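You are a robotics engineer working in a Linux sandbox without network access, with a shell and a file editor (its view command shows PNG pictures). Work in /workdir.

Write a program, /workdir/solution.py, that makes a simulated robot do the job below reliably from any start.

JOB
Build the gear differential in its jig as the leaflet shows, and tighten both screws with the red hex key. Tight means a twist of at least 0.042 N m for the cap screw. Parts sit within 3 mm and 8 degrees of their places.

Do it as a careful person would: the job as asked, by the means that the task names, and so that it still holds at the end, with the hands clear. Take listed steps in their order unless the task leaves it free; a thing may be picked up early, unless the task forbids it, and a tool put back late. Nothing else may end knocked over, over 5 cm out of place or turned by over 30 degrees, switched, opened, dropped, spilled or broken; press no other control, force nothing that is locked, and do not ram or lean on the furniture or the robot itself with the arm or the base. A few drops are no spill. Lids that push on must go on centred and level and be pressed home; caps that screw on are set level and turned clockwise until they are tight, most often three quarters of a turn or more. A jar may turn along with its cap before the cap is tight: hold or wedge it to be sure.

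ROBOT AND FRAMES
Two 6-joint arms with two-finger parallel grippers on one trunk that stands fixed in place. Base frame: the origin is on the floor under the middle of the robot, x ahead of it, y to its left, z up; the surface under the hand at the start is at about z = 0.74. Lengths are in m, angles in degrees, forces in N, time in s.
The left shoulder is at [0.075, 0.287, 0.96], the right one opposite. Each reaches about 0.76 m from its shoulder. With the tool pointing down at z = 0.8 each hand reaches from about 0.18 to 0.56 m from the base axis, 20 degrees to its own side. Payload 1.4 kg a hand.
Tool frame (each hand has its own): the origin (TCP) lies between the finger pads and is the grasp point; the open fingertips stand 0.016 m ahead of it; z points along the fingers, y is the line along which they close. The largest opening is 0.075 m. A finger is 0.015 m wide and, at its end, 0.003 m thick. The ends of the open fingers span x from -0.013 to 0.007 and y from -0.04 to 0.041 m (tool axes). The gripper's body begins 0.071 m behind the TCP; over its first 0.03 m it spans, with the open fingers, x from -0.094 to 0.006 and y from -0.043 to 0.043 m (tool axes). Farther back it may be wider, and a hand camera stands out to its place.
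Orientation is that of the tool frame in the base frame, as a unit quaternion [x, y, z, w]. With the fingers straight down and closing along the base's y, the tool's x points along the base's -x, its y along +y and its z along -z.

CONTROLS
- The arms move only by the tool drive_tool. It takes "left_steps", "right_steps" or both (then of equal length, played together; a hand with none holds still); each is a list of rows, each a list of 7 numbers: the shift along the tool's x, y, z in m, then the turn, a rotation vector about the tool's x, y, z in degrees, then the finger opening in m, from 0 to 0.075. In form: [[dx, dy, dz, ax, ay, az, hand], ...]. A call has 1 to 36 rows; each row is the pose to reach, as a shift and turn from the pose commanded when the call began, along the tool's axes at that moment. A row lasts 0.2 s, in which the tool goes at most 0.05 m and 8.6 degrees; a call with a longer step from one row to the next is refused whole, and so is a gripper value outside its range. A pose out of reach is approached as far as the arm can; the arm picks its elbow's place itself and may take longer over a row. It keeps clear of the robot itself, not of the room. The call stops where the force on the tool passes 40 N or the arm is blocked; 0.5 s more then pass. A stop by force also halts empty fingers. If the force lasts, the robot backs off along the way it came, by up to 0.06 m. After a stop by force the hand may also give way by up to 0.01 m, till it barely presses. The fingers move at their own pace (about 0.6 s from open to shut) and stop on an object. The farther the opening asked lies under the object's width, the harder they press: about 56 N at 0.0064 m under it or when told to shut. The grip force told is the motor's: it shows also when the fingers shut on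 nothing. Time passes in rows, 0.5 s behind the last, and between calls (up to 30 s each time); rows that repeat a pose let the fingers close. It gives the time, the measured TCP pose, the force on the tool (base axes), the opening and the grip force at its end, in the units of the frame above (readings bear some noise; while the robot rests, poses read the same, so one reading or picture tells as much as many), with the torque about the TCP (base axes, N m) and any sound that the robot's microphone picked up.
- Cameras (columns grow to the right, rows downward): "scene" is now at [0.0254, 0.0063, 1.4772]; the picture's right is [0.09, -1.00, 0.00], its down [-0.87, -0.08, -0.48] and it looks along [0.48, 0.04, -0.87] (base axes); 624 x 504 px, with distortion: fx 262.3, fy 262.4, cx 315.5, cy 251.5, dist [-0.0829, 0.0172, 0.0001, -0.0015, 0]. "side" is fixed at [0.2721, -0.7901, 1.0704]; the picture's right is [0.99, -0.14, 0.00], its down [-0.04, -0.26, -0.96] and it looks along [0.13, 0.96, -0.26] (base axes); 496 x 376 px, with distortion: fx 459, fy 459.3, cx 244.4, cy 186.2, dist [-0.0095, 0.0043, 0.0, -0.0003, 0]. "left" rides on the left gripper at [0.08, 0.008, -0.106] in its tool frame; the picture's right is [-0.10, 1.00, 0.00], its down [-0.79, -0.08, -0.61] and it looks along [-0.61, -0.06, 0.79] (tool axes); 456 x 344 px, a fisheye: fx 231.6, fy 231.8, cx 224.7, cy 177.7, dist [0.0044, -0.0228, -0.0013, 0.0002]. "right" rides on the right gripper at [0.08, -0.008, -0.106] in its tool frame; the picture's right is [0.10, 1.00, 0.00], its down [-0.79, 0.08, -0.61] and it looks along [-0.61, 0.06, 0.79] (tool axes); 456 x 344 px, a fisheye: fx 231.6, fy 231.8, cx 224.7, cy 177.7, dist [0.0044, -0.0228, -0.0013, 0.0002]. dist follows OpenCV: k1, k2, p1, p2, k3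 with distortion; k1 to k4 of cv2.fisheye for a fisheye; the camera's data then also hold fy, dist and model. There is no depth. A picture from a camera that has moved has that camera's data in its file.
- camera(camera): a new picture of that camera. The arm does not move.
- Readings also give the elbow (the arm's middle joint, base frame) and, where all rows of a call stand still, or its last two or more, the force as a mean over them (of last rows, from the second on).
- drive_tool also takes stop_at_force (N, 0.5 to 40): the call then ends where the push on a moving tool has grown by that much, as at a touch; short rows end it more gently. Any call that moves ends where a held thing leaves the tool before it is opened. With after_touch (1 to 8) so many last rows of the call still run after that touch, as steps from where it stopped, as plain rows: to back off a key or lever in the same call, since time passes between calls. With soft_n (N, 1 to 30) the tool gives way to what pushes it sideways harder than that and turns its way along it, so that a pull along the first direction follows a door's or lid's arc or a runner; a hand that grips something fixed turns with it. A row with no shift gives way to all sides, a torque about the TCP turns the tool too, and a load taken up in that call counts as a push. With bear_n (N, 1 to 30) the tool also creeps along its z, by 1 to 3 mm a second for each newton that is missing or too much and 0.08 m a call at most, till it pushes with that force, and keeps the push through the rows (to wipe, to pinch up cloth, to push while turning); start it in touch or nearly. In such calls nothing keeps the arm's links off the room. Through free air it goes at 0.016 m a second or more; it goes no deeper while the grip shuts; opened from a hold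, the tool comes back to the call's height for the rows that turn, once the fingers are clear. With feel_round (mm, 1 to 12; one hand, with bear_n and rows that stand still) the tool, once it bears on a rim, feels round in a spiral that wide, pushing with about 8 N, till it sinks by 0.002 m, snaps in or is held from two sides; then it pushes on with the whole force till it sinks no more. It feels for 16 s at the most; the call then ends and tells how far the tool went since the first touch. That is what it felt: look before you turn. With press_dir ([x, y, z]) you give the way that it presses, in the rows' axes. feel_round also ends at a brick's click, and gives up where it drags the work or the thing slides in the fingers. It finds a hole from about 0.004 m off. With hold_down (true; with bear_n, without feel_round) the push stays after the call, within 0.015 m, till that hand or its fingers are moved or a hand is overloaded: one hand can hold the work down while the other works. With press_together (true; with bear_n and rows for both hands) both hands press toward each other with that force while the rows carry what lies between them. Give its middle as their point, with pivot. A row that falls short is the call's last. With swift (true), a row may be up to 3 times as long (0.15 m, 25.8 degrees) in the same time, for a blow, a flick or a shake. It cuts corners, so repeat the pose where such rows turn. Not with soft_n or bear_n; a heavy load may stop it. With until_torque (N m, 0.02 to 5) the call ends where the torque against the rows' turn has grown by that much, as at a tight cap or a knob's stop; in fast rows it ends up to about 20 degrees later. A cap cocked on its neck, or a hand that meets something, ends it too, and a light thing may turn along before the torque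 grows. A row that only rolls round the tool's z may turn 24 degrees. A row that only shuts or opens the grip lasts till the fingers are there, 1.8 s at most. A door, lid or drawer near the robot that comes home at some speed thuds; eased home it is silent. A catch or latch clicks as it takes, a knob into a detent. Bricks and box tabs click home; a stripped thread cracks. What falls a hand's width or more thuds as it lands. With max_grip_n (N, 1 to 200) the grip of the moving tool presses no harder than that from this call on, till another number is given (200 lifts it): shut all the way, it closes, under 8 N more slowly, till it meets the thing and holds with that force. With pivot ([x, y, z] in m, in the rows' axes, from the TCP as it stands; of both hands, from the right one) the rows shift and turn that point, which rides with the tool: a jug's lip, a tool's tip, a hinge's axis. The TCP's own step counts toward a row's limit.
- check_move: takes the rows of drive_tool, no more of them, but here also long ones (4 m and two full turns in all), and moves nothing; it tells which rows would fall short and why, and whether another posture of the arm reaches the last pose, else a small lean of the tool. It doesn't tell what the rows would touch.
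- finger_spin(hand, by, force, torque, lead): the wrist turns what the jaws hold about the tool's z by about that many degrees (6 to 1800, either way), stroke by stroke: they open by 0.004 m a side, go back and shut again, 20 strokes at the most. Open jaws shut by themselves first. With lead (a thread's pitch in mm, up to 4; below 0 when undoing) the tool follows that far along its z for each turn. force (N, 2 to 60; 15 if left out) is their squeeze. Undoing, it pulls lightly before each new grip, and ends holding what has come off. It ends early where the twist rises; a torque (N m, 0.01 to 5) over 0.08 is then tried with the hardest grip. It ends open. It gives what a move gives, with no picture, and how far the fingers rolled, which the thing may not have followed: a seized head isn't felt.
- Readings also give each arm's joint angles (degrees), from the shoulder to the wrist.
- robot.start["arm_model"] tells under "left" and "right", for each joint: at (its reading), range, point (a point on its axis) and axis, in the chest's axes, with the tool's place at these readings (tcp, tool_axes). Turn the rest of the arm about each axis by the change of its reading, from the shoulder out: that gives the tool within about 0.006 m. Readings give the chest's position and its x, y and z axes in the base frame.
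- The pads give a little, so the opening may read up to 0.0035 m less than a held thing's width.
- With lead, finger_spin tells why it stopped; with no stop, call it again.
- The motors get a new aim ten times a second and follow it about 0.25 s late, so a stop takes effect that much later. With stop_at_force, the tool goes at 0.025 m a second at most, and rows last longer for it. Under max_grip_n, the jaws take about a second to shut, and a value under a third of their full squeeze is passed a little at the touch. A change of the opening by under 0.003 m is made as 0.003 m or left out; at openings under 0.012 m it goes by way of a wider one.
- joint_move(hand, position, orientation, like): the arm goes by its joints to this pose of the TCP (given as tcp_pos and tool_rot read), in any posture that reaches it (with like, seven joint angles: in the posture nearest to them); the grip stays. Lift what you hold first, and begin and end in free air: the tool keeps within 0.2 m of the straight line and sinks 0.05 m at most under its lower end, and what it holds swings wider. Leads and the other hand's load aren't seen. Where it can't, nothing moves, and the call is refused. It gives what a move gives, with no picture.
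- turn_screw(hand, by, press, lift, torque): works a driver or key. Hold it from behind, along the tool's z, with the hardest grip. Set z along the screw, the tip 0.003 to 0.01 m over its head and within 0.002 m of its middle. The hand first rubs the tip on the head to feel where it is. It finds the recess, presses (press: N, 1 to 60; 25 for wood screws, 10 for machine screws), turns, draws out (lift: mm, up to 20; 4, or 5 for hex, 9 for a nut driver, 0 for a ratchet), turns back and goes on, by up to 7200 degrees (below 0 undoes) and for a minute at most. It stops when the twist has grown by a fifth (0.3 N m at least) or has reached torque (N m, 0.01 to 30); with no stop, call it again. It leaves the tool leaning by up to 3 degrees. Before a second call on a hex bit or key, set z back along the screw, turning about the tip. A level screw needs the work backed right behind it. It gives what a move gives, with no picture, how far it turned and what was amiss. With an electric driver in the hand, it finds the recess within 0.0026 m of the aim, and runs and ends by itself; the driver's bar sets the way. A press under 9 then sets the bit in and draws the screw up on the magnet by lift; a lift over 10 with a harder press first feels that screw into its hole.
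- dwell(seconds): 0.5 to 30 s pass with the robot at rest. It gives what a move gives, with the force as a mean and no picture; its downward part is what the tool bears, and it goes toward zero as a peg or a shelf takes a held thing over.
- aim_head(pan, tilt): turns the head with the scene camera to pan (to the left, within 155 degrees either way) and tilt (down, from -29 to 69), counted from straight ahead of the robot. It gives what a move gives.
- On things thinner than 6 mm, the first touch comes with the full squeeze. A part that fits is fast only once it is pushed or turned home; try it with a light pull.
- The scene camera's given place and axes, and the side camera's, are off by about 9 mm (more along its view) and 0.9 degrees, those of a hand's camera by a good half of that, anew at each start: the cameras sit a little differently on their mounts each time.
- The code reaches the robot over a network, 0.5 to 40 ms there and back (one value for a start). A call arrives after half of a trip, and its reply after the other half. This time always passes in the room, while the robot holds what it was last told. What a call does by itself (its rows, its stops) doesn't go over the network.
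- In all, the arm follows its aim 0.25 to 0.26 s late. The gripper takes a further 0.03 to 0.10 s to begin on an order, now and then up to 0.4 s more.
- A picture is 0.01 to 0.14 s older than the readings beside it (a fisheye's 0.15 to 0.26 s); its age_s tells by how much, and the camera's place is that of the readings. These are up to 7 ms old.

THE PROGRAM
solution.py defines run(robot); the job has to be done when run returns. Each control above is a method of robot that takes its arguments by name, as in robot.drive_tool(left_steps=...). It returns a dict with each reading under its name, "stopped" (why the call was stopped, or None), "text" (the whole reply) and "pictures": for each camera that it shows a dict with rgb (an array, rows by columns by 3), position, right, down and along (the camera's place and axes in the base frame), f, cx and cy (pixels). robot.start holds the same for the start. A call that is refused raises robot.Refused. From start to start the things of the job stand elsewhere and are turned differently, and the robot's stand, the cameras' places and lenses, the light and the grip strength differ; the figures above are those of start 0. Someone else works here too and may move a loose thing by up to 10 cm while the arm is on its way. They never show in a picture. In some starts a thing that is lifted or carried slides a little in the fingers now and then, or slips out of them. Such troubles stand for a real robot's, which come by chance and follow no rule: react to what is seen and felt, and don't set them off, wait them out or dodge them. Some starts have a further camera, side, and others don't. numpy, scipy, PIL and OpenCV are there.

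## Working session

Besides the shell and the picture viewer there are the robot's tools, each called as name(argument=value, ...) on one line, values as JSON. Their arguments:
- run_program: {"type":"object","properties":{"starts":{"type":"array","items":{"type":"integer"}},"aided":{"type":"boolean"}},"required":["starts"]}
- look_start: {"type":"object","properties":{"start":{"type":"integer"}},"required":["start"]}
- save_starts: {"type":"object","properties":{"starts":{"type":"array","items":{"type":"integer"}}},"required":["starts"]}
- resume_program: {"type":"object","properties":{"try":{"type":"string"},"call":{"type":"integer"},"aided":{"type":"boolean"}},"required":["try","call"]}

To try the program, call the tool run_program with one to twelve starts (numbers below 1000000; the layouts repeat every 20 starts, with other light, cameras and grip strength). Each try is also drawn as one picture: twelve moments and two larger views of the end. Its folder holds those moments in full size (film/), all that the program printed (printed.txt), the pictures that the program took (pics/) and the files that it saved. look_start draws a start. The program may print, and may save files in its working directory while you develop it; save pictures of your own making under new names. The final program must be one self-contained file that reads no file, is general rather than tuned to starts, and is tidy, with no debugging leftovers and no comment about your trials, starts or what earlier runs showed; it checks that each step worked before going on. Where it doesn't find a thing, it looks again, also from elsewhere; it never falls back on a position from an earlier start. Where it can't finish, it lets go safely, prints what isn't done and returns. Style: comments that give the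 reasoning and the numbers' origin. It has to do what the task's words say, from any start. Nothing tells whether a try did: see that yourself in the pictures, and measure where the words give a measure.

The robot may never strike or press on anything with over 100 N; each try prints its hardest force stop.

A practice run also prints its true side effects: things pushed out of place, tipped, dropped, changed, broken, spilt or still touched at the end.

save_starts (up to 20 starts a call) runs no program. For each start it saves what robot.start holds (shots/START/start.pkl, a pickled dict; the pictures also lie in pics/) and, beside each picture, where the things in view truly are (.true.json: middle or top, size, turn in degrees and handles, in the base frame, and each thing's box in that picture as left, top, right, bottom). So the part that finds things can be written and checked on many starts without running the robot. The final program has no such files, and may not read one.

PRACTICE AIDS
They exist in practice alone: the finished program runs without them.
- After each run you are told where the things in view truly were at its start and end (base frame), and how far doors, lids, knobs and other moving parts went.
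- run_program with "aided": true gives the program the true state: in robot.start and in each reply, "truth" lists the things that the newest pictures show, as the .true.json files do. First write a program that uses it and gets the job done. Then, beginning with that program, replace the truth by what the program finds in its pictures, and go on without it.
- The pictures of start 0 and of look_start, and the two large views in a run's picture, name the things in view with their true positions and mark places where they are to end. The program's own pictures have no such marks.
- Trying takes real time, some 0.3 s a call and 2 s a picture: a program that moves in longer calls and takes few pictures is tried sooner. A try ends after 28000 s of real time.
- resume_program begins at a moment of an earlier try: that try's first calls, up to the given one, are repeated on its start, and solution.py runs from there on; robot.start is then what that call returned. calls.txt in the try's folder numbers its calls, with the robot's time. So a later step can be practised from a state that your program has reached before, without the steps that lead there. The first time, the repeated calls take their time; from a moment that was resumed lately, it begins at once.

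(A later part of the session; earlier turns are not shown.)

```bash
cd /workdir && cat build.sh && wc -l src/*.py *.py | tail -70
```

```text
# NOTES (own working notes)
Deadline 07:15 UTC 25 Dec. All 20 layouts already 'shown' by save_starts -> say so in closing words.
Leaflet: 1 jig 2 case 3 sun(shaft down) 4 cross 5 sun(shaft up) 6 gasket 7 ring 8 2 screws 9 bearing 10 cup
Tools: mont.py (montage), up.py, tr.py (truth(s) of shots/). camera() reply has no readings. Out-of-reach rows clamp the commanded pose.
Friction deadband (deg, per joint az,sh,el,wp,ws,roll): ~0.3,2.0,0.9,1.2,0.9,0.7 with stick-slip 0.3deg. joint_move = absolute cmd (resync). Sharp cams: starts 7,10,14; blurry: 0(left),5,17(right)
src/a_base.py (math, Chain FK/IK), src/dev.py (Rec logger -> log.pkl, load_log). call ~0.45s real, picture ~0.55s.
Pictures right after a move are STALE (arm still moving): need ~0.4-0.5 s extra hold/dwell. Link-vs-motor backlash only ~+-0.1deg. Pulses (1 row, amp 1.4-2x band, from centred cmd) give 0.1-0.5deg steps (slope ~0.45); azimuth needs static edge drive. Dither leaves 0.1-0.5deg.
#!/bin/bash
# build.sh exp.py : dev build ; build.sh : final build
cd /workdir
if [ -n "$1" ]; then cat src/[a-z]_*.py src/dev.py "$@" > solution.py
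else cat src/[a-z]_*.py | grep -v '#dev' > solution.py; fi
python3 -m py_compile solution.py
   138 src/a_base.py
   203 src/b_shape.py
    68 src/c_models.py
   222 src/d_view.py
    79 src/dev.py
   209 src/e_world.py
   159 src/f_motion.py
   171 src/g_cell.py
   314 src/h_find.py
    98 src/i_handle.py
    77 aid.py
    26 ds.py
    28 exp1.py
    26 exp10.py
    13 exp11.py
    31 exp12.py
    13 exp13.py
    30 exp14.py
    15 exp15.py
    37 exp2.py
    43 exp3.py
    20 exp4.py
    22 exp5.py
    11 exp6.py
    24 exp7.py
    12 exp8.py
    10 exp9.py
    61 geofit.py
    19 lib.py
    16 mont.py
     7 sel.py
    19 show.py
  1439 solution.py
    12 t1.py
    19 t10.py
     9 t11.py
    18 t12.py
    15 t13.py
     6 t14.py
    19 t15.py
    16 t16.py
    19 t17.py
    13 t18.py
    23 t19.py
    14 t2.py
    11 t20.py
     7 t21.py
     9 t22.py
    43 t3.py
    34 t4.py
    25 t5.py
    13 t6.py
    13 t7.py
    19 t8.py
    16 t9.py
    20 tr.py
     8 up.py
  4061 total
```

```bash
cd /workdir && cat src/a_base.py src/b_shape.py src/c_models.py
```

```text
import itertools
import math

import numpy as np
import cv2
from scipy.spatial.transform import Rotation

RAD = math.pi / 180
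X, Y, Z = np.eye(3)
norm = np.linalg.norm


def unit(v):
    v = np.asarray(v, float)
    return v / (norm(v, axis=-1, keepdims=True) + 1e-12)


def rot(v):
    """Rotation matrix of a rotation vector in radians."""
    return cv2.Rodrigues(np.asarray(v, float))[0]


def rotvec(R):
    return Rotation.from_matrix(R[:3, :3]).as_rotvec()


def frame(p=(0, 0, 0), R=None):
    T = np.eye(4)
    T[:3, 3] = p
    if R is not None:
        T[:3, :3] = R
    return T


def inv(T):
    return frame(-T[:3, :3].T @ T[:3, 3], T[:3, :3].T)


def apply(T, pts):
    return np.asarray(pts, float) @ T[:3, :3].T + T[:3, 3]


def rx(a):
    c, s = math.cos(a), math.sin(a)
    return np.array([[1, 0, 0], [0, c, -s], [0, s, c]])


def ry(a):
    c, s = math.cos(a), math.sin(a)
    return np.array([[c, 0, s], [0, 1, 0], [-s, 0, c]])


def rz(a):
    c, s = math.cos(a), math.sin(a)
    return np.array([[c, -s, 0], [s, c, 0], [0, 0, 1]])


def wrap(a, period=2 * math.pi):
    return (a + period / 2) % period - period / 2


def nudge(T, d):
    """T shifted by d[:3] and turned about its own origin by d[3:], in the outer axes."""
    return frame(T[:3, 3] + d[:3], rot(d[3:6]) @ T[:3, :3])


def gap(A, B):
    """The d for which nudge(B, d) is A."""
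    return np.r_[A[:3, 3] - B[:3, 3], rotvec(A[:3, :3] @ B[:3, :3].T)]


class Chain:
    """Kinematics of one arm, with the link lengths taken from the robot's arm model.

    Joint vectors are in radians and mirrored for the left arm, so both arms share one set of
    formulas: azimuth, shoulder, elbow, wrist pitch, wrist swing (0 is straight) and roll.
    """

    def __init__(self, start, hand):
        m = start["arm_model"][hand]
        P, A = np.array(m["point"]), np.array(m["axis"])
        self.sign = np.array([1, 1, 1, 1, 1, 1] if A[0][2] > 0 else [-1, 1, 1, 1, -1, -1], float)
        self.base = np.array([P[0][0], P[0][1], P[1][2]]) + np.round(start["chest position"], 3)
        wrist = P[5] + A[5] * np.linalg.lstsq(np.c_[A[5], -A[6]], P[6] - P[5], rcond=None)[0][0]
        self.l = np.round([norm((P[1] - P[0])[:2]), norm(P[3] - P[1]), norm(P[4] - P[3]), norm(wrist - P[4])], 4)
        self.tip = np.array(m["tool_axes"]) @ (np.array(m["tcp"]) - wrist)
        fore = P[4] - P[3]
        self.crank = (m["at"][1] + m["at"][3]) * RAD - math.atan2(norm(fore[:2]), fore[2])
        ends = np.array([self.joints(e) for e in np.array(m["range"]).T])
        self.lo, self.hi = ends.min(0), ends.max(0)

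    def joints(self, reading):
        q = np.array(reading, float)[[0, 1, 3, 4, 5, 6]]
        q[4] -= 90
        return q * self.sign * RAD

    def reading(self, q):
        q = q / self.sign / RAD
        return [q[0], q[1], 0.0, q[2], q[3], q[4] + 90, q[5]]

    def links(self, q):
        """The tool's frame, and a point on and the direction of each joint's axis."""
        R1 = rz(q[0])
        out, side = R1[:, 0], R1[:, 1]
        pts = [self.base, self.base + self.l[0] * out]
        for length, a in zip(self.l[1:], (q[1], q[1] + q[2] - self.crank, q[1] + q[2] + q[3])):
            pts.append(pts[-1] + length * (math.sin(a) * out + math.cos(a) * Z))
        R4 = R1 @ ry(q[1] + q[2] + q[3])
        R = R4 @ rx(q[4]) @ rz(q[5])
        return (frame(pts[4] + R @ self.tip, R), np.array(pts + [pts[4]]),
                np.array([Z, side, side, side, R4[:, 0], R[:, 2]]))

    def fk(self, q):
        return self.links(q)[0]

    def jacobian(self, q):
        T, pts, axes = self.links(q)
        return np.vstack([np.cross(axes, T[:3, 3] - pts).T, axes.T])

    def ik(self, T):
        """Elbow-up joints for the tool frame T (limits unchecked), or None beyond the arm's length."""
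        R = T[:3, :3]
        w = T[:3, 3] - R @ self.tip - self.base
        az = math.atan2(w[1], w[0])
        S = rz(-az) @ R
        swing = -math.asin(max(-1, min(1, S[1, 2])))
        pitch = math.atan2(S[0, 2], S[2, 2]) % (2 * math.pi)
        roll = math.atan2(S[1, 0], S[1, 1])
        u = math.hypot(w[0], w[1]) - self.l[0] - self.l[3] * math.sin(pitch)
        v = w[2] - self.l[3] * math.cos(pitch)
        a, b = self.l[1:3]
        c = (u * u + v * v - a * a - b * b) / (2 * a * b)
        if abs(c) >= 1:
            return None
        bend = math.acos(c)
        q2 = math.atan2(u, v) - math.atan2(b * math.sin(bend), a + b * c)
        q3 = bend + self.crank
        return np.array([az, q2, q3, pitch - q2 - q3, swing, roll])


# ---------------------------------------------------------------------------- solid models

MM = 0.001
# Typical picture colours of an upward face, when the table's wood is scaled to WOOD.
WOOD = (215, 183, 133)
PAINT = dict(wood=WOOD, white=(208, 208, 208), black=(28, 28, 28), dark=(58, 58, 62), finger=(55, 55, 55),
             grey=(160, 160, 164), shade=(85, 85, 90), steel=(170, 170, 172), blue=(98, 134, 168),
             navy=(35, 55, 80), orange=(235, 125, 30), rust=(185, 75, 8), hole=(70, 30, 8), brass=(190, 150, 65),
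             gold=(185, 135, 35), green=(95, 175, 120), cyan=(110, 175, 205), red=(235, 65, 50))


class Cone:
    """A cylinder or frustum (mm) from z0 to z1 along the z of the frame `at`; `cut` removes material."""

    def __init__(self, paint, z0, z1, r0, r1=None, at=None, cut=False, edges=True):
        self.paint, self.cut, self.edges = paint, cut, edges
        self.z, self.r = np.array([z0, z1]) * MM, np.array([r0, r0 if r1 is None else r1]) * MM
        self.T = np.eye(4) if at is None else at
        self.slope = (self.r[1] - self.r[0]) / (self.z[1] - self.z[0])

    def distance(self, pts):
        p = (pts - self.T[:3, 3]) @ self.T[:3, :3]
        side = np.hypot(p[..., 0], p[..., 1]) - self.r[0] - self.slope * (p[..., 2] - self.z[0])
        return np.maximum(side / math.hypot(1, self.slope), np.maximum(self.z[0] - p[..., 2], p[..., 2] - self.z[1]))

    def creases(self, step):
        for z, r in zip(self.z, self.r):
            n = 4 * max(2, round(r * math.pi / 2 / step))
            a = (np.arange(n) + 0.5) * 2 * math.pi / n
            yield (apply(self.T, np.c_[r * np.cos(a), r * np.sin(a), z + 0 * a]),
                   np.c_[-np.sin(a), np.cos(a), 0 * a] @ self.T[:3, :3].T)

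    def limbs(self, eye, step):
        """Points on, and directions of, the two lines that outline the mantle as seen from `eye`."""
        e = (eye - self.T[:3, 3]) @ self.T[:3, :3]
        c = (self.r[0] + self.slope * (e[2] - self.z[0])) / (math.hypot(e[0], e[1]) + 1e-9)
        if abs(c) < 0.97:
            for s in (-1, 1):
                a = math.atan2(e[1], e[0]) + s * math.acos(c)
                yield along(*apply(self.T, np.c_[self.r * math.cos(a), self.r * math.sin(a), self.z]), step)

    def span(self, eye, rays):
        """Where the rays enter and leave."""
        o, d = (eye - self.T[:3, 3]) @ self.T[:3, :3], self.T[:3, :3].T @ rays.T
        dz = d[2] + 1e-12
        s0, s1 = (self.z[0] - o[2]) / dz, (self.z[1] - o[2]) / dz
        r, dr = self.r[0] + self.slope * (o[2] - self.z[0]), self.slope * dz
        a = d[0] ** 2 + d[1] ** 2 - dr ** 2 + 1e-14
        b = o[0] * d[0] + o[1] * d[1] - r * dr
        disc = b * b - a * (o[0] ** 2 + o[1] ** 2 - r * r)
        root = np.sqrt(np.maximum(disc, 0))
        t0, t1 = (-b - root) / a, (-b + root) / a
        t0, t1 = np.where((a < 0) & (dr < 0), -9.0, t0), np.where((a < 0) & (dr > 0), 9.0, t1)
        return np.where(disc < 0, 9.0, np.maximum(t0, np.minimum(s0, s1))), np.minimum(t1, np.maximum(s0, s1))

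    def normal(self, pts):
        p = (pts - self.T[:3, 3]) @ self.T[:3, :3]
        n = unit(p * [1, 1, 0]) - self.slope * Z
        n[p[:, 2] < self.z[0] + 1e-6], n[p[:, 2] > self.z[1] - 1e-6] = -Z, Z
        return unit(n) @ self.T[:3, :3].T


class Block:
    """A convex body with eight corners (mm): two quadrilaterals, joined corner to corner."""

    FACES = ((0, 1, 2, 3), (4, 5, 6, 7), (0, 1, 5, 4), (1, 2, 6, 5), (2, 3, 7, 6), (3, 0, 4, 7))
    EDGES = ((0, 1), (1, 2), (2, 3), (3, 0), (4, 5), (5, 6), (6, 7), (7, 4), (0, 4), (1, 5), (2, 6), (3, 7))

    def __init__(self, paint, corners, at=None, cut=False, edges=True):
        self.paint, self.cut, self.edges = paint, cut, edges
        self.v = apply(np.eye(4) if at is None else at, np.array(corners) * MM)
        f = self.v[np.array(self.FACES)]
        n = unit(np.cross(f[:, 2] - f[:, 0], f[:, 3] - f[:, 1]) * 1e6)
        self.n = n * np.sign(((f.mean(1) - self.v.mean(0)) * n).sum(1))[:, None]
        self.d = (f.mean(1) * self.n).sum(1)

    def distance(self, pts):
        return (pts @ self.n.T - self.d).max(-1)

    def creases(self, step):
        return (along(self.v[i], self.v[j], step) for i, j in self.EDGES)

    def limbs(self, eye, step):
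        return ()

    def span(self, eye, rays):
        speed = self.n @ rays.T + 1e-12
        t = (self.d - self.n @ eye)[:, None] / speed
        return np.where(speed < 0, t, -9.0).max(0), np.where(speed > 0, t, 9.0).min(0)

    def normal(self, pts):
        return self.n[(pts @ self.n.T - self.d).argmax(1)]


def along(a, b, step):
    n = max(1, round(norm(b - a) / step))
    return a + (b - a) * ((np.arange(n) + 0.5) / n)[:, None], np.tile(unit(b - a), (n, 1))


def box(paint, z0, z1, wx, wy, **more):
    return Block(paint, [(sx * wx / 2, sy * wy / 2, z) for z in (z0, z1)
                         for sx, sy in ((-1, -1), (1, -1), (1, 1), (-1, 1))], **more)


def spot(x, y, z=0, turn=0):
    """The frame at (x, y, z) mm in axes turned about z by `turn` degrees."""
    return frame(rz(turn * RAD) @ np.array([x, y, z]) * MM, rz(turn * RAD))


class Shape:
    """Convex pieces laid over one another in order; a later piece overrides the earlier ones."""

    def __init__(self, pieces, step):
        self.pieces, self.step = pieces, step * MM
        self.solid = np.array([not p.cut for p in pieces])
        self.colour = np.array([PAINT[p.paint] for p in pieces], float)
        found = [(pts, tan, np.full(len(pts), i)) for i, p in enumerate(pieces) for pts, tan in p.creases(self.step)]
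        pts, tan, owner = (np.concatenate(a) for a in zip(*found))
        hull = pts[self.solid[owner]]
        self.lo, self.hi = hull.min(0), hull.max(0)
        self.mid = (self.lo + self.hi) / 2
        self.radius = norm(hull - self.mid, axis=1).max() + self.step
        # A piece's edge is an edge of the whole only where there is both air and material round it.
        u = unit(np.cross(tan, [0.31, 0.53, 0.79]))
        v = np.cross(tan, u)
        filled = sum(self.distance(pts + 1e-4 * (math.cos(a) * u + math.sin(a) * v)) < 0 for a in np.arange(12) * 0.524)
        keep = (filled > 0) & (filled < 12) & np.array([p.edges for p in pieces])[owner]
        self.pts, self.tan, self.owner = pts[keep], tan[keep], owner[keep]
        self.skin = pts[(filled > 0) & (filled < 12)]

    def distance(self, pts):
        """About how far the points are from the surface (negative inside)."""
        d = np.full(pts.shape[:-1], 9.0)
        for p in self.pieces:
            d = np.maximum(d, -p.distance(pts)) if p.cut else np.minimum(d, p.distance(pts))
        return d

    def outline(self, eye):
        found = [(pts, tan, np.full(len(pts), i)) for i, p in enumerate(self.pieces) if p.edges and not p.cut
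                 for pts, tan in p.limbs(eye, self.step)]
        return [np.concatenate(a) for a in zip((self.pts, self.tan, self.owner), *found)]

    def cast(self, eye, rays):
        """The distance to the first surface along each ray (9 for a miss), and that surface's piece."""
        spans = np.array([p.span(eye, rays) for p in self.pieces])
        t0, t1 = spans[:, 0], spans[:, 1]
        t = np.where(t0 < t1, np.where(self.solid[:, None], t0, t1), 9.0)
        t[t < 0] = 9.0
        if not self.solid.all():
            inside, probe = np.zeros(t.shape, bool), t + 2e-6
            for j, solid in enumerate(self.solid):
                hit = (t0[j] < probe) & (probe < t1[j])
                inside = inside | hit if solid else inside & ~hit
            t[~inside] = 9.0
        return t.min(0), t.argmin(0)

    def normals(self, pts, piece):
        n = np.zeros_like(pts)
        for i in np.unique(piece):
            n[piece == i] = self.pieces[i].normal(pts[piece == i]) * (1 if self.solid[i] else -1)
        return n


class Thing:
    """A shape at a place."""

    def __init__(self, name, shape, T=None):
        self.name, self.shape, self.T = name, shape, T

    def at(self, T):
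        return Thing(self.name, self.shape, T)

    def distance(self, pts):
        return self.shape.distance((pts - self.T[:3, 3]) @ self.T[:3, :3])

    def centre(self):
        return apply(self.T, self.shape.mid)


TABLE = 0.74


def trace(things, eye, rays):
    """Depth, expected colour and index of the thing (-1 for the table) that each ray meets."""
    depth = np.where(rays[:, 2] < -0.02, (TABLE - eye[2]) / np.minimum(rays[:, 2], -0.02), 8.0)
    colour, which = np.tile(np.array(WOOD, float), (len(rays), 1)), np.full(len(rays), -1)
    for k, thing in enumerate(things):
        shape, R = thing.shape, thing.T[:3, :3]
        to = thing.centre() - eye
        near = np.flatnonzero(rays @ to > math.sqrt(to @ to - shape.radius ** 2) if norm(to) > shape.radius
                              else np.ones(len(rays)))
        if len(near):
            o, d = (eye - thing.T[:3, 3]) @ R, rays[near] @ R
            t, piece = shape.cast(o, d)
            hit = t < depth[near]
            near, t, piece = near[hit], t[hit], piece[hit]
            # The light comes from above: walls look about two thirds as bright as tops.
            up = shape.normals(o + t[:, None] * d[hit], piece) @ R[2]
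            depth[near], which[near] = t, k
            colour[near] = shape.colour[piece] * (0.68 + 0.32 * np.maximum(up, -0.5))[:, None]
    return depth, colour, which


def plate():
    return [box("black", 0, 7.8, 179, 179), box("white", 7.8, 7.85, 179, 179)]


def tube(x, y, top, outer, inner=0):
    at = spot(x, y)
    return [Cone("grey", 7.8, top, outer, at=at)] + [Cone("black", 9, top, inner, at=at, cut=True)] * (inner > 0)


def bolt_circle(paint, z0, z1, r, angles, cut=True):
    return [Cone(paint, z0, z1, r, at=spot(PITCH / MM, 0, 0, a), cut=cut) for a in angles]


def planet(turn):
    at = frame(R=rz(turn * RAD) @ ry(90 * RAD))
    return [Cone("steel", 5, 24.5, 2, at=at), Cone("gold", 7.8, 13.9, 3.2, 7.2, at=at)]


# The kit's dimensions in mm, measured in close pictures. Each part's z is its axis, upward as it is built in;
# the jig and the boards have the base's axes when they stand square to the robot.
PITCH = 22.4 * MM  # radius of the circle of screw holes and dowels
KEY_TUBE = (55, -48)
SHAPES = {
    "jig": Shape([box("blue", 0, 15.2, 83, 118.8), box("grey", 15.2, 42.8, 42.9, 50.6),
                  box("shade", 15.2, 42.8, 20.2, 28.3, cut=True)], 2.5),
    "gear board": Shape(plate() + [box("grey", 7.8, 22.9, 31.3, 39.4, at=spot(-42.1, -42.1)),
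                                   box("shade", 7.9, 22.9, 20.4, 28.6, at=spot(-42.1, -42.1), cut=True)]
                        + tube(-55.2, 55, 38.6, 8.4, 4.5) + tube(42, -38, 19.4, 5.5) + tube(0, 25, 13, 3.6), 3),
    "flange board": Shape(plate() + tube(*KEY_TUBE, 43.4, 7.9, 2.2) + tube(-8.1, -22, 22.6, 4.75, 2.4)
                          + tube(-8.1, -66, 22.6, 4.75, 2.4)
                          + [Cone("dark", 7.8, 16.5, 21.4, at=spot(-45, 45)), Cone("grey", 16.5, 19.3, 15.6, at=spot(-45, 45)),
                             Cone("dark", 7.8, 16, 13.4, at=spot(-58, -25)), Cone("shade", 16, 19.1, 8.6, at=spot(-58, -25))], 3),
    "case": Shape([box("orange", 0, 14.5, 27.6, 19.6), Cone("orange", 14.5, 38.3, 27),
                   Cone("rust", 19.5, 38.3, 17.5, cut=True), Cone("hole", 0, 19.5, 4.4, cut=True)]
                  + [box("rust", 29.5, 38.3, 50.8, 5.2, at=spot(0, 0, 0, a), cut=True) for a in (45, 135)]
                  + bolt_circle("hole", 28, 38.3, 2.4, (0, 180)) + bolt_circle("steel", 38.3, 44, 1.75, (90, 270), False), 1.5),
    "sun": Shape([Cone("steel", 0, 1, 3, 4), Cone("steel", 1, 29.8, 4), Cone("grey", 29.8, 34.1, 14),
                  Cone("grey", 34.1, 38, 14, 7.2)], 1.2),
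    "cross": Shape([box("dark", -3.6, 3.6, 10, 10)] + sum((planet(a) for a in (0, 90, 180, 270)), []), 1.2),
    "gasket": Shape([Cone("green", 0, 1.5, 27.1), Cone("green", 0, 1.5, 17.3, cut=True)]
                    + bolt_circle("hole", 0, 1.5, 2.1, (0, 90, 180, 270)), 1.5),
    "ring": Shape([Cone("dark", 0, 7.2, 28.8), Cone("dark", 7.2, 9.9, 17, 12), Cone("grey", 9.9, 21, 9.7),
                   Cone("black", 0, 21, 4.4, cut=True)] + bolt_circle("black", 0, 7.2, 2.1, (0, 90, 180, 270)), 1.5),
    "bearing": Shape([Cone("steel", 0, 8, 15.9), Cone("cyan", 7.9, 8.02, 14.9), Cone("steel", 7.9, 8.04, 11.7),
                      Cone("shade", 0, 8.04, 10.5, cut=True)], 1.2),
    "cup": Shape([Cone("brass", 0, 22, 8), Cone("hole", 0, 22, 4.3, cut=True), box("hole", 13, 22, 17, 4.8, cut=True)], 1),
    "screw": Shape([Cone("black", 0, 14, 1.8), Cone("dark", 14, 18, 3.2)], 0.8),
    "key": Shape([Cone("steel", 0, 65, 1.75), Cone("red", 65, 78.4, 5.8), box("red", 78.4, 94, 54.5, 13.2)], 1.5),
}
# A finger's cross-sections from its tip back: tool z, back edge (x), inner and outer face (y from the gap).
FINGER = ((16, -6, 0, 2.7), (-10.3, -29.2, 0.8, 7.6), (-48.3, -62.8, 3.6, 23), (-54, -76, 3.8, 26.6))
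FINGER_FRONT = 5.9


def finger_shape(opening):
    half = opening / MM / 2
    cuts = [[[(x, s * (half + y), z) for x, y in ((FINGER_FRONT, inner), (FINGER_FRONT, outer), (back, outer), (back, inner))]
             for z, back, inner, outer in FINGER] for s in (1, -1)]
    return Shape([Block("finger", c[i] + c[i + 1]) for c in cuts for i in range(3)], 1.5)


# The rest of the hand, a little oversize: slide rails, wrist motors, and the camera on its stalk.
PALM = Shape([box("finger", -101, -54, 102, 128, at=spot(-44, 0)), Cone("finger", -205, -101, 40, at=spot(-44, 0)),
              box("finger", -140, -112, 110, 30, at=spot(30, 0))], 6)
LENS = Shape([box("finger", -34, 3, 50, 50)], 6)
SHAPES["open"] = finger_shape(0.075)
```

```bash
cd /workdir && cat src/d_view.py src/e_world.py
```

```text
# ---------------------------------------------------------------------------- pictures and fitting

class View:
    """A picture with its lens and the best known place of its camera (columns right, down, along)."""

    def __init__(self, pic):
        self.rgb = pic["rgb"]
        self.f, self.c = np.array([pic["f"], pic.get("fy", pic["f"])]), np.array([pic["cx"], pic["cy"]])
        self.k = np.array(pic.get("dist", np.zeros(5)), float)
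        self.fisheye = pic.get("model") == "fisheye"
        U, _, Vt = np.linalg.svd(np.array([pic["right"], pic["down"], pic["along"]], float).T)
        self.told = frame(pic["position"], U @ Vt)
        self.T = self.told.copy()
        self.free = np.ones(self.rgb.shape[:2], np.uint8)
        self.own = []
        self.gain = np.ones(3, np.float32)
        self.cache = {}

    def bend(self, a):
        """Picture radius (in focal lengths) of a ray at the angle `a` from the optical axis."""
        k = self.k
        if self.fisheye:
            s = a * a
            return a * (1 + s * (k[0] + s * (k[1] + s * (k[2] + s * k[3]))))
        r = np.tan(np.minimum(a, 1.15))
        return r * (1 + r * r * (k[0] + r * r * k[1]))

    def project(self, pts):
        p = (pts - self.T[:3, 3]) @ self.T[:3, :3]
        r = np.hypot(p[..., 0], p[..., 1]) + 1e-12
        return p[..., :2] * (self.bend(np.minimum(np.arctan2(r, p[..., 2]), 1.5)) / r)[..., None] * self.f + self.c

    def rays(self, px):
        m = (np.asarray(px, float) - self.c) / self.f
        r = np.hypot(m[..., 0], m[..., 1]) + 1e-12
        table = np.linspace(0, 1.5 if self.fisheye else 1.15, 300)
        a = np.interp(r, self.bend(table), table)
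        return np.concatenate([m * (np.sin(a) / r)[..., None], np.cos(a)[..., None]], -1) @ self.T[:3, :3].T

    def on_plane(self, px, z):
        d = self.rays(px)
        return self.T[:3, 3] + d * ((z - self.T[2, 3]) / np.minimum(d[..., 2], -0.02))[..., None]

    def usable(self, px):
        h, w = self.free.shape
        x, y = np.rint(px[..., 0]).astype(int), np.rint(px[..., 1]).astype(int)
        return (x > 2) & (x < w - 3) & (y > 2) & (y < h - 3) & (self.free[y.clip(0, h - 1), x.clip(0, w - 1)] > 0)

    def balance(self):
        """Scales the channels so that the table looks like WOOD, whatever the light and exposure."""
        h, w = self.free.shape
        px = np.stack(np.meshgrid(np.arange(10, w - 10, 5), np.arange(5, h - 10, 5)), -1).reshape(-1, 2)
        c = self.rgb[px[:, 1], px[:, 0]].astype(float) + 1
        warm = np.log(c[:, 0] / c[:, 2])
        wood = (warm > 0.2) & (warm < 0.9) & (c[:, 0] > 60) & (c[:, 1] > 0.7 * c[:, 0]) & self.usable(px)
        if wood.sum() > 50:
            self.gain = (WOOD / np.median(c[wood], 0)).astype(np.float32)
        self.cache = {}

    def smooth(self, blur):
        if blur not in self.cache:
            self.cache[blur] = cv2.GaussianBlur(self.rgb * self.gain, (0, 0), blur)
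        return self.cache[blur]

    def sample(self, px, blur=0.6):
        grid = px.reshape(-1, px.shape[-2], 2).astype(np.float32)
        return cv2.remap(self.smooth(blur), grid, None, cv2.INTER_CUBIC if blur < 1 else cv2.INTER_LINEAR,
                         borderMode=cv2.BORDER_REPLICATE).reshape(px.shape[:-1] + (3,))


class Edges:
    """The edges of one thing that a view should show, with the colour step expected across each."""

    def __init__(self, view, thing, others=(), most=400):
        self.view, self.thing = view, thing
        eye = view.T[:3, 3]
        pts, tan, owner = thing.shape.outline(apply(inv(thing.T), eye))
        pts, tan = apply(thing.T, pts), tan @ thing.T[:3, :3].T
        px = view.project(pts)
        way = view.project(pts + 1e-5 * tan) - px
        # An edge seen nearly end-on tells nothing.
        ok = np.flatnonzero(view.usable(px) & (norm(way, axis=1) * norm(pts - eye, axis=1) > 0.3e-5 * view.f[0]))
        if len(ok) > 2 * most:
            ok = ok[np.linspace(0, len(ok) - 1, 2 * most).astype(int)]
        pts, px, owner, n = pts[ok], px[ok], owner[ok], unit(way[ok] * 1e3)[:, ::-1] * [1, -1]
        scene = [thing] + [t for t in list(others) + view.own if t.name != thing.name]
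        probes = view.rays(px[:, None] + np.array([-1.8, -0.15, 0.15, 1.8])[:, None] * n[:, None])
        depth, colour, which = (a.reshape((len(px), 4) + a.shape[1:]) for a in trace(scene, eye, probes.reshape(-1, 3)))
        step = colour[:, 2] - colour[:, 1]
        size = norm(step, axis=1)
        off = depth[:, 1:3] - norm(pts - eye, axis=1)[:, None]
        ok = (np.abs(off.min(1)) < 3.5 * MM) & (size > 25) & (which[:, 1:3] == 0).any(1)
        # Two edges closer than the lens's blur push each other's peaks apart, so they count less.
        crowd = (norm(colour[:, 0] - colour[:, 1], axis=1) + norm(colour[:, 3] - colour[:, 2], axis=1)) / (size + 1)
        self.pts, self.px, self.n, self.owner = pts[ok], px[ok], n[ok], owner[ok]
        self.step, self.size, self.clean = unit(step[ok]), size[ok], 1 / (1 + 3 * crowd[ok] ** 2)
        self.rim = (which[ok, 1] != which[ok, 2])
        self.flow = np.stack([view.project(self.pts + 1e-5 * a) - self.px for a in np.eye(3)], -1) / 1e-5

    def motion(self, about):
        """Pixels moved (N x 2 x 6) for a shift of the thing and a turn about the point `about`."""
        return np.concatenate([self.flow, np.cross((self.pts - about)[:, None], self.flow)], -1)

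    def response(self, px, blur):
        """From about -1 to 1: how well the picture shows each edge at the pixels `px` (... x N x 2)."""
        d = self.n * max(1.2, blur)
        change = self.view.sample(px + d, blur) - self.view.sample(px - d, blur)
        fit = (change * self.step).sum(-1)
        return np.tanh(fit / (0.3 * self.size + 8)) * np.abs(fit) / (norm(change, axis=-1) + 3)

    def measure(self, reach):
        """How far across each edge the picture shows it (pixels), and how much to trust that."""
        s = np.arange(-reach - 1, reach + 1.01, 0.5)
        line = self.view.sample(self.px[:, None] + s[:, None] * self.n[:, None])
        change = line[:, 2:] - line[:, :-2]
        fit = (change * self.step[:, None]).sum(-1)
        a, b, c = fit[:, :-2], fit[:, 1:-1], fit[:, 2:]
        good = np.tanh(b / (0.15 * self.size[:, None] + 4)) * (b / (norm(change[:, 1:-1], axis=-1) + 1)) ** 2
        good = good * ((b >= a) & (b > c) & (b > 3))
        i = (good * np.exp(-0.5 * (s[2:-2] / reach) ** 2)).argmax(1)
        j = np.arange(len(i))
        a, b, c = a[j, i], b[j, i], c[j, i]
        return s[2:-2][i] + 0.25 * ((a - c) / np.minimum(a - 2 * b + c, -1e-6)).clip(-1, 1), good[j, i] * self.clean


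EDGE_NOISE = 0.6  # pixels; wider than one edge point's scatter, as neighbouring points share their errors


def solve(J, r, w, info, pull, width):
    """Robust least squares for J d = r with a prior (information `info`, centred on `pull`)."""
    d = np.zeros(J.shape[1])
    for scale in (width, width, width * 0.6, width * 0.4, width * 0.25, 0, 0):
        k = w / (1 + ((r - J @ d) / max(scale, 0.5)) ** 2) ** 2 / EDGE_NOISE ** 2
        H = J.T @ (J * k[:, None]) + info
        d = np.linalg.solve(H, J.T @ (k * r) + info @ pull)
    return d, H


def search(sets, motions, cov, rounds=5, count=400):
    """The offset, within about two deviations `cov` of none, at which the edges match best."""
    rng = np.random.default_rng(0)
    root = np.linalg.cholesky(cov)
    picks = [np.linspace(0, len(e.px) - 1, min(len(e.px), 90)).astype(int) for e in sets]
    thin = []
    for e, k in zip(sets, picks):
        t = object.__new__(Edges)
        t.view, t.px, t.n, t.step, t.size = e.view, e.px[k], e.n[k], e.step[k], e.size[k]
        thin.append(t)
    flows = [m[k] @ root for m, k in zip(motions, picks)]
    reach = math.sqrt(np.mean(np.concatenate([(f ** 2).sum((1, 2)) for f in flows])))
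    best, width = np.zeros((1, len(cov))), 1.1
    for _ in range(rounds):
        z = np.r_[best, best[rng.integers(len(best), size=count)] + width * rng.standard_normal((count, len(cov)))]
        blur = min((1, 2, 3, 5, 8), key=lambda b: abs(b - 0.35 * width * reach))
        score = sum(t.response(t.px + np.moveaxis(f @ z.T, -1, 0), blur).sum(1) for t, f in zip(thin, flows))
        score = score / sum(len(k) for k in picks) - 0.004 * (z ** 2).sum(1)
        best, width = z[np.argsort(-score)[:12]], width * 0.5
    return root @ best[0]


def spread(mm, degrees):
    return np.diag(np.r_[np.broadcast_to(mm, 3) * MM, np.broadcast_to(degrees, 3) * RAD] ** 2)


def agreement(sets):
    """The share of the expected edges that the picture shows within about a pixel."""
    total = hits = 0
    for e in (e for e in sets if len(e.px)):
        r, w = e.measure(2)
        total += e.clean.sum()
        hits += (np.minimum(w * 1.6, e.clean) * np.exp(-(r / 1.1) ** 4)).sum()
    return hits / (total + 2)


def locate_camera(view, marks, others, cov):
    """Moves the view's camera, from a guess with the covariance `cov`, to where the `marks` fit."""
    guess, info = view.T.copy(), np.linalg.inv(cov)
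    wide = cov[3:, 3:].trace() + cov[:3, :3].trace() / 0.04 > 0.014 ** 2
    H, sets = info, []
    for reach in (None, 5, 3, 2) if wide else (4, 2):
        sets = [e for e in (Edges(view, t, others) for t in marks) if len(e.px) > 5]
        if not sets:
            return 0.0, cov
        motions = [-e.motion(view.T[:3, 3]) for e in sets]
        if reach is None:
            d = search(sets, motions, cov, 6, 600)
        else:
            J = np.concatenate([np.einsum("ni,nij->nj", e.n, m) for e, m in zip(sets, motions)])
            r, w = (np.concatenate(a) for a in zip(*(e.measure(reach) for e in sets)))
            d, H = solve(J, r, w, info, gap(guess, view.T), reach)
        view.T = nudge(view.T, d)
    for e in sets:
        e.px = view.project(e.pts)
    return agreement(sets), np.linalg.inv(H)


def fit_thing(thing, views, others, cov, reaches=(None, 3, 2, 2), extra=None):
    """Moves `thing`, from a guess whose centre and turn have the covariance `cov`, to where the views show it.

    Returns the share of its edges that the views show there and the covariance that is left.
    """
    pivot = frame(thing.shape.mid)
    guess, info = thing.T @ pivot, np.linalg.inv(cov)
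    H, sets = info, []
    for reach in reaches:
        sets = [e for e in (Edges(v, thing, others) for v in views) if len(e.px) > 3]
        if not sets:
            return 0.0, cov
        now = thing.T @ pivot
        motions = [e.motion(now[:3, 3]) for e in sets]
        if reach is None:
            d = search(sets, motions, cov, 4, 200)
        else:
            J = np.concatenate([np.einsum("ni,nij->nj", e.n, m) for e, m in zip(sets, motions)])
            r, w = (np.concatenate(a) for a in zip(*(e.measure(reach) for e in sets)))
            d, H = solve(J, r, w, info, gap(guess, now), reach)
        thing.T = nudge(now, d) @ inv(pivot)
    for e, m in zip(sets, motions):
        e.px = e.px + m @ d
    return agreement(sets), np.linalg.inv(H)


# ---------------------------------------------------------------------------- where things truly are

class Arm:
    """One arm's readings, and the corrections that turn them into true places.

    The corrections are joint offsets (0-5), the shoulder's place (6-11), the camera's seat (12-17), sag under
    the arm's weight (18-21) and a slack (22-27) for the rest, which holds near the present pose only.
    """

    SLACK = np.r_[[0.8 * MM] * 3, [0.15 * RAD] * 3]
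    DOUBT = np.r_[[2.5 * RAD] * 6, [10 * MM] * 3, [0.3 * RAD] * 3, 4 * MM, 3 * MM, 6 * MM, [0.35 * RAD] * 3,
                  [1.2 * RAD] * 4, SLACK]

    def __init__(self, start, name):
        self.name, self.chain, self.fix = name, Chain(start, name), np.zeros(len(self.DOUBT))
        self.opening = self.fingers = None
        self.read(start)
        self.seat = inv(self.chain.fk(self.q)) @ View(start["pictures"][name]).told

    def read(self, reply):
        told = frame(reply[self.name + "_tcp_pos"], Rotation.from_quat(reply[self.name + "_tool_rot"]).as_matrix())
        joints = self.chain.joints(reply[self.name + "_joint angles"])
        # The joint readings are rounded to 0.1 degree, 0.7 mm at the tool; the tool's place is read more finely.
        J, weight = self.chain.jacobian(joints), np.diag([1e4] * 3 + [5e2] * 3)
        self.q = joints + np.linalg.lstsq(np.r_[weight @ J, 2e3 * np.eye(6)],
                                          np.r_[weight @ gap(told, self.chain.fk(joints)), np.zeros(6)], rcond=None)[0]
        self.force = np.array(reply[self.name + "_ft_force"])
        opening = reply[self.name + "_opening"]
        if self.opening is None or abs(opening - self.opening) > 0.15 * MM:
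            self.opening, self.fingers = opening, finger_shape(opening)

    def bend(self, q, fix):
        fore = math.sin(q[1] + q[2] - self.chain.crank)
        return fix[:6] + [0, fix[18] * math.sin(q[1]) + fix[19] * fore, fix[20] * fore, fix[21] * math.sin(sum(q[1:4])), 0, 0]

    def stand(self, fix):
        return nudge(frame(self.chain.base), fix[6:12]) @ frame(-self.chain.base)

    def tool(self, q=None, fix=None):
        q, fix = self.q if q is None else q, self.fix if fix is None else fix
        return nudge(self.stand(fix) @ self.chain.fk(q + self.bend(q, fix)), fix[22:])

    def eye(self, fix=None):
        """The camera in the tool's frame."""
        return self.seat @ nudge(np.eye(4), (self.fix if fix is None else fix)[12:18])

    def joints_for(self, T, margin=3 * RAD):
        """The readings at which the tool is truly at T; None if they are not well within the arm's range."""
        q = self.chain.ik(inv(self.stand(self.fix)) @ nudge(T, -self.fix[22:]))
        if q is None:
            return None
        q = q - self.bend(q - self.bend(q, self.fix), self.fix)
        # Near the stretched elbow small steps of the tool need large ones of the joints.
        fine = (q > self.chain.lo + margin).all() and (q < self.chain.hi - margin).all() and q[2] > self.chain.crank + 4 * margin
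        return q if fine else None

    def leverage(self, about, camera=False):
        """How each correction shifts (at the point `about`) and turns what rides on the tool or on the camera."""
        def pose(fix):
            return self.tool(fix=fix) @ self.eye(fix) if camera else self.tool(fix=fix)
        T = pose(self.fix)
        steps = np.array([pose(self.fix + 1e-6 * e) for e in np.eye(len(self.fix))]) @ inv(T) - np.eye(4)
        return np.r_[(steps[:, :3] @ np.r_[about, 1]).T, steps[:, (2, 0, 1), (1, 2, 0)].T] / 1e-6

    def body(self, T=None, fingers=None):
        T = self.tool() if T is None else T
        return [Thing(self.name + " fingers", fingers or self.fingers, T), Thing(self.name + " palm", PALM, T),
                Thing(self.name + " lens", LENS, T @ self.seat)]


class World:
    """The arms' corrections and the things' places, estimated together by a Kalman filter.

    The jig defines the frame. Every picture measures things against its camera, so what counts for a fit, the
    place of one thing against another, is known far better than the readings alone would tell.
    """

    def __init__(self, arms, names):
        self.arms, self.things, self.grips, self.slot = arms, {}, {}, {}
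        n = 0
        for name, size in [(a.name, len(a.fix)) for a in arms] + [(name, 6) for name in names]:
            self.slot[name], n = slice(n, n + size), n + size
        self.P = np.zeros((n, n))
        for arm in arms:
            self.P[self.slot[arm.name], self.slot[arm.name]] = np.diag(arm.DOUBT ** 2)

    def put(self, thing, cov, arm=None):
        """Starts a thing afresh at its present place, in `arm`'s fingers if given; `cov` is in the base's axes."""
        s, turn = self.slot[thing.name], np.kron(np.eye(2), thing.T[:3, :3])
        self.P[s], self.P[:, s] = 0, 0
        self.P[s, s] = turn.T @ cov @ turn
        self.things[thing.name] = thing
        self.grips.pop(thing.name, None)
        if arm:
            self.grips[thing.name] = arm, inv(arm.tool()) @ thing.T

    def loosen(self, thing, cov):
        s, turn = self.slot[thing.name], np.kron(np.eye(2), thing.T[:3, :3])
        self.P[s, s] += turn.T @ cov @ turn

    def forget(self, name):
        self.things.pop(name, None)
        self.grips.pop(name, None)

    def held(self, arm):
        return next((self.things[name] for name, (a, _) in self.grips.items() if a is arm), None)

    def slacken(self, arm, cov):
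        s = slice(self.slot[arm.name].stop - 6, self.slot[arm.name].stop)
        self.P[s, s] += cov

    def read(self, reply):
        for arm in self.arms:
            before = arm.q
            arm.read(reply)
            way = np.abs(arm.q - before) @ [1, 1, 1, 0.6, 0.6, 0.3]
            # The slack is forgotten over some 25 degrees of joint travel, and play shows at the least movement.
            keep = math.exp(-way / (25 * RAD) - 0.02 * min(1, way / (0.7 * RAD)))
            s = slice(self.slot[arm.name].stop - 6, self.slot[arm.name].stop)
            arm.fix[22:] *= keep
            self.P[s] *= keep
            self.P[:, s] *= keep
            self.slacken(arm, np.diag(arm.SLACK ** 2) * (1 - keep ** 2))
        self.carry()

    def carry(self):
        for name, (arm, grip) in self.grips.items():
            self.things[name].T = arm.tool() @ grip

    def correct(self, A, S, found, left):
        """Takes in that the quantity A x, of covariance S, was `found`, with the covariance `left`."""
        K = self.P @ A.T @ np.linalg.inv(S)
        self.P -= K @ (S - left) @ K.T
        x = K @ found
        for arm in self.arms:
            arm.fix += x[self.slot[arm.name]]
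        for name, thing in self.things.items():
            mid = frame(thing.shape.mid)
            step = mid @ nudge(np.eye(4), x[self.slot[name]]) @ inv(mid)
            thing.T = thing.T @ step
            if name in self.grips:
                self.grips[name] = self.grips[name][0], self.grips[name][1] @ step
        self.carry()

    def leverage(self, thing, about):
        """How the state shifts (at the point `about`) and turns a thing."""
        A = np.zeros((6, len(self.P)))
        if thing.name in self.slot:
            R = thing.T[:3, :3]
            A[:, self.slot[thing.name]] = np.block([[R, np.cross(R.T, about - thing.centre()).T], [0 * R, R]])
        arm = self.grips[thing.name][0] if thing.name in self.grips else next(
            (a for a in self.arms if thing.name == a.name + " fingers"), None)
        if arm:
            A[:, self.slot[arm.name]] = arm.leverage(about)
        return A

    def doubt(self, a, b, about):
        """The covariance of thing a's place against thing b's, at the point `about`."""
        A = self.leverage(a, about) - self.leverage(b, about)
        return A @ self.P @ A.T

    def scene(self, arm):
        """Everything that `arm`'s camera can see or that can hide something from it."""
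        return list(self.things.values()) + [t for a in self.arms for t in a.body()[:1 if a is arm else 3]]

    def orient(self, arm, view, marks):
        """Finds the camera roughly from all marks at once, while its place is too vague for any single one."""
        A = np.zeros((6, len(self.P)))
        A[:, self.slot[arm.name]] = arm.leverage(view.T[:3, 3], True)
        S = A @ self.P @ A.T
        if S[3:, 3:].trace() < (0.8 * RAD) ** 2:
            return True
        if locate_camera(view, marks, self.scene(arm), S)[0] < 0.4:
            return False
        noise = spread(3, 0.6)
        self.correct(A, S + noise, gap(view.T, arm.tool() @ arm.eye()), 0 * S)
        return True

    def measure(self, arm, view, thing, need):
        """Fits one thing in a picture and takes that in if at least the share `need` of its edges shows.

        Returns that share, or None if too little of the thing can be seen from there to tell.
        """
        view.T, scene, centre = arm.tool() @ arm.eye(), self.scene(arm), thing.centre()
        ray = centre - view.T[:3, 3]
        if unit(ray) @ view.T[:3, 2] < 0.25:
            return None
        edges = Edges(view, thing, scene)
        if edges.clean.sum() < 10:
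            return None
        A = self.leverage(thing, centre)
        A[:, self.slot[arm.name]] -= arm.leverage(centre, True)
        # Blur and glare move outlines by some tenths of a pixel: that mostly looks like another distance.
        pixel, size = norm(ray) / view.f[0], 2 * edges.px.std(0).max() + 3
        S = A @ self.P @ A.T + spread(0.12 * pixel / MM, 0.25 / size / RAD)
        S[:3, :3] += np.outer(ray, ray) * (0.3 / size) ** 2
        flow = edges.motion(centre)
        vague = math.sqrt(np.einsum("nij,jk,nik->", flow, S, flow) / len(flow))
        trial = thing.at(thing.T)
        score, left = fit_thing(trial, [view], scene, S, (None, 3, 2, 2) if vague > 2 else (3, 2))
        mid = frame(thing.shape.mid)
        found = gap(trial.T @ mid, thing.T @ mid)
        self.last = found, vague, found @ np.linalg.solve(S, found)  #dev
        if score >= need:
            self.correct(A, S, found, left)
            view.T = arm.tool() @ arm.eye()
        return score
```

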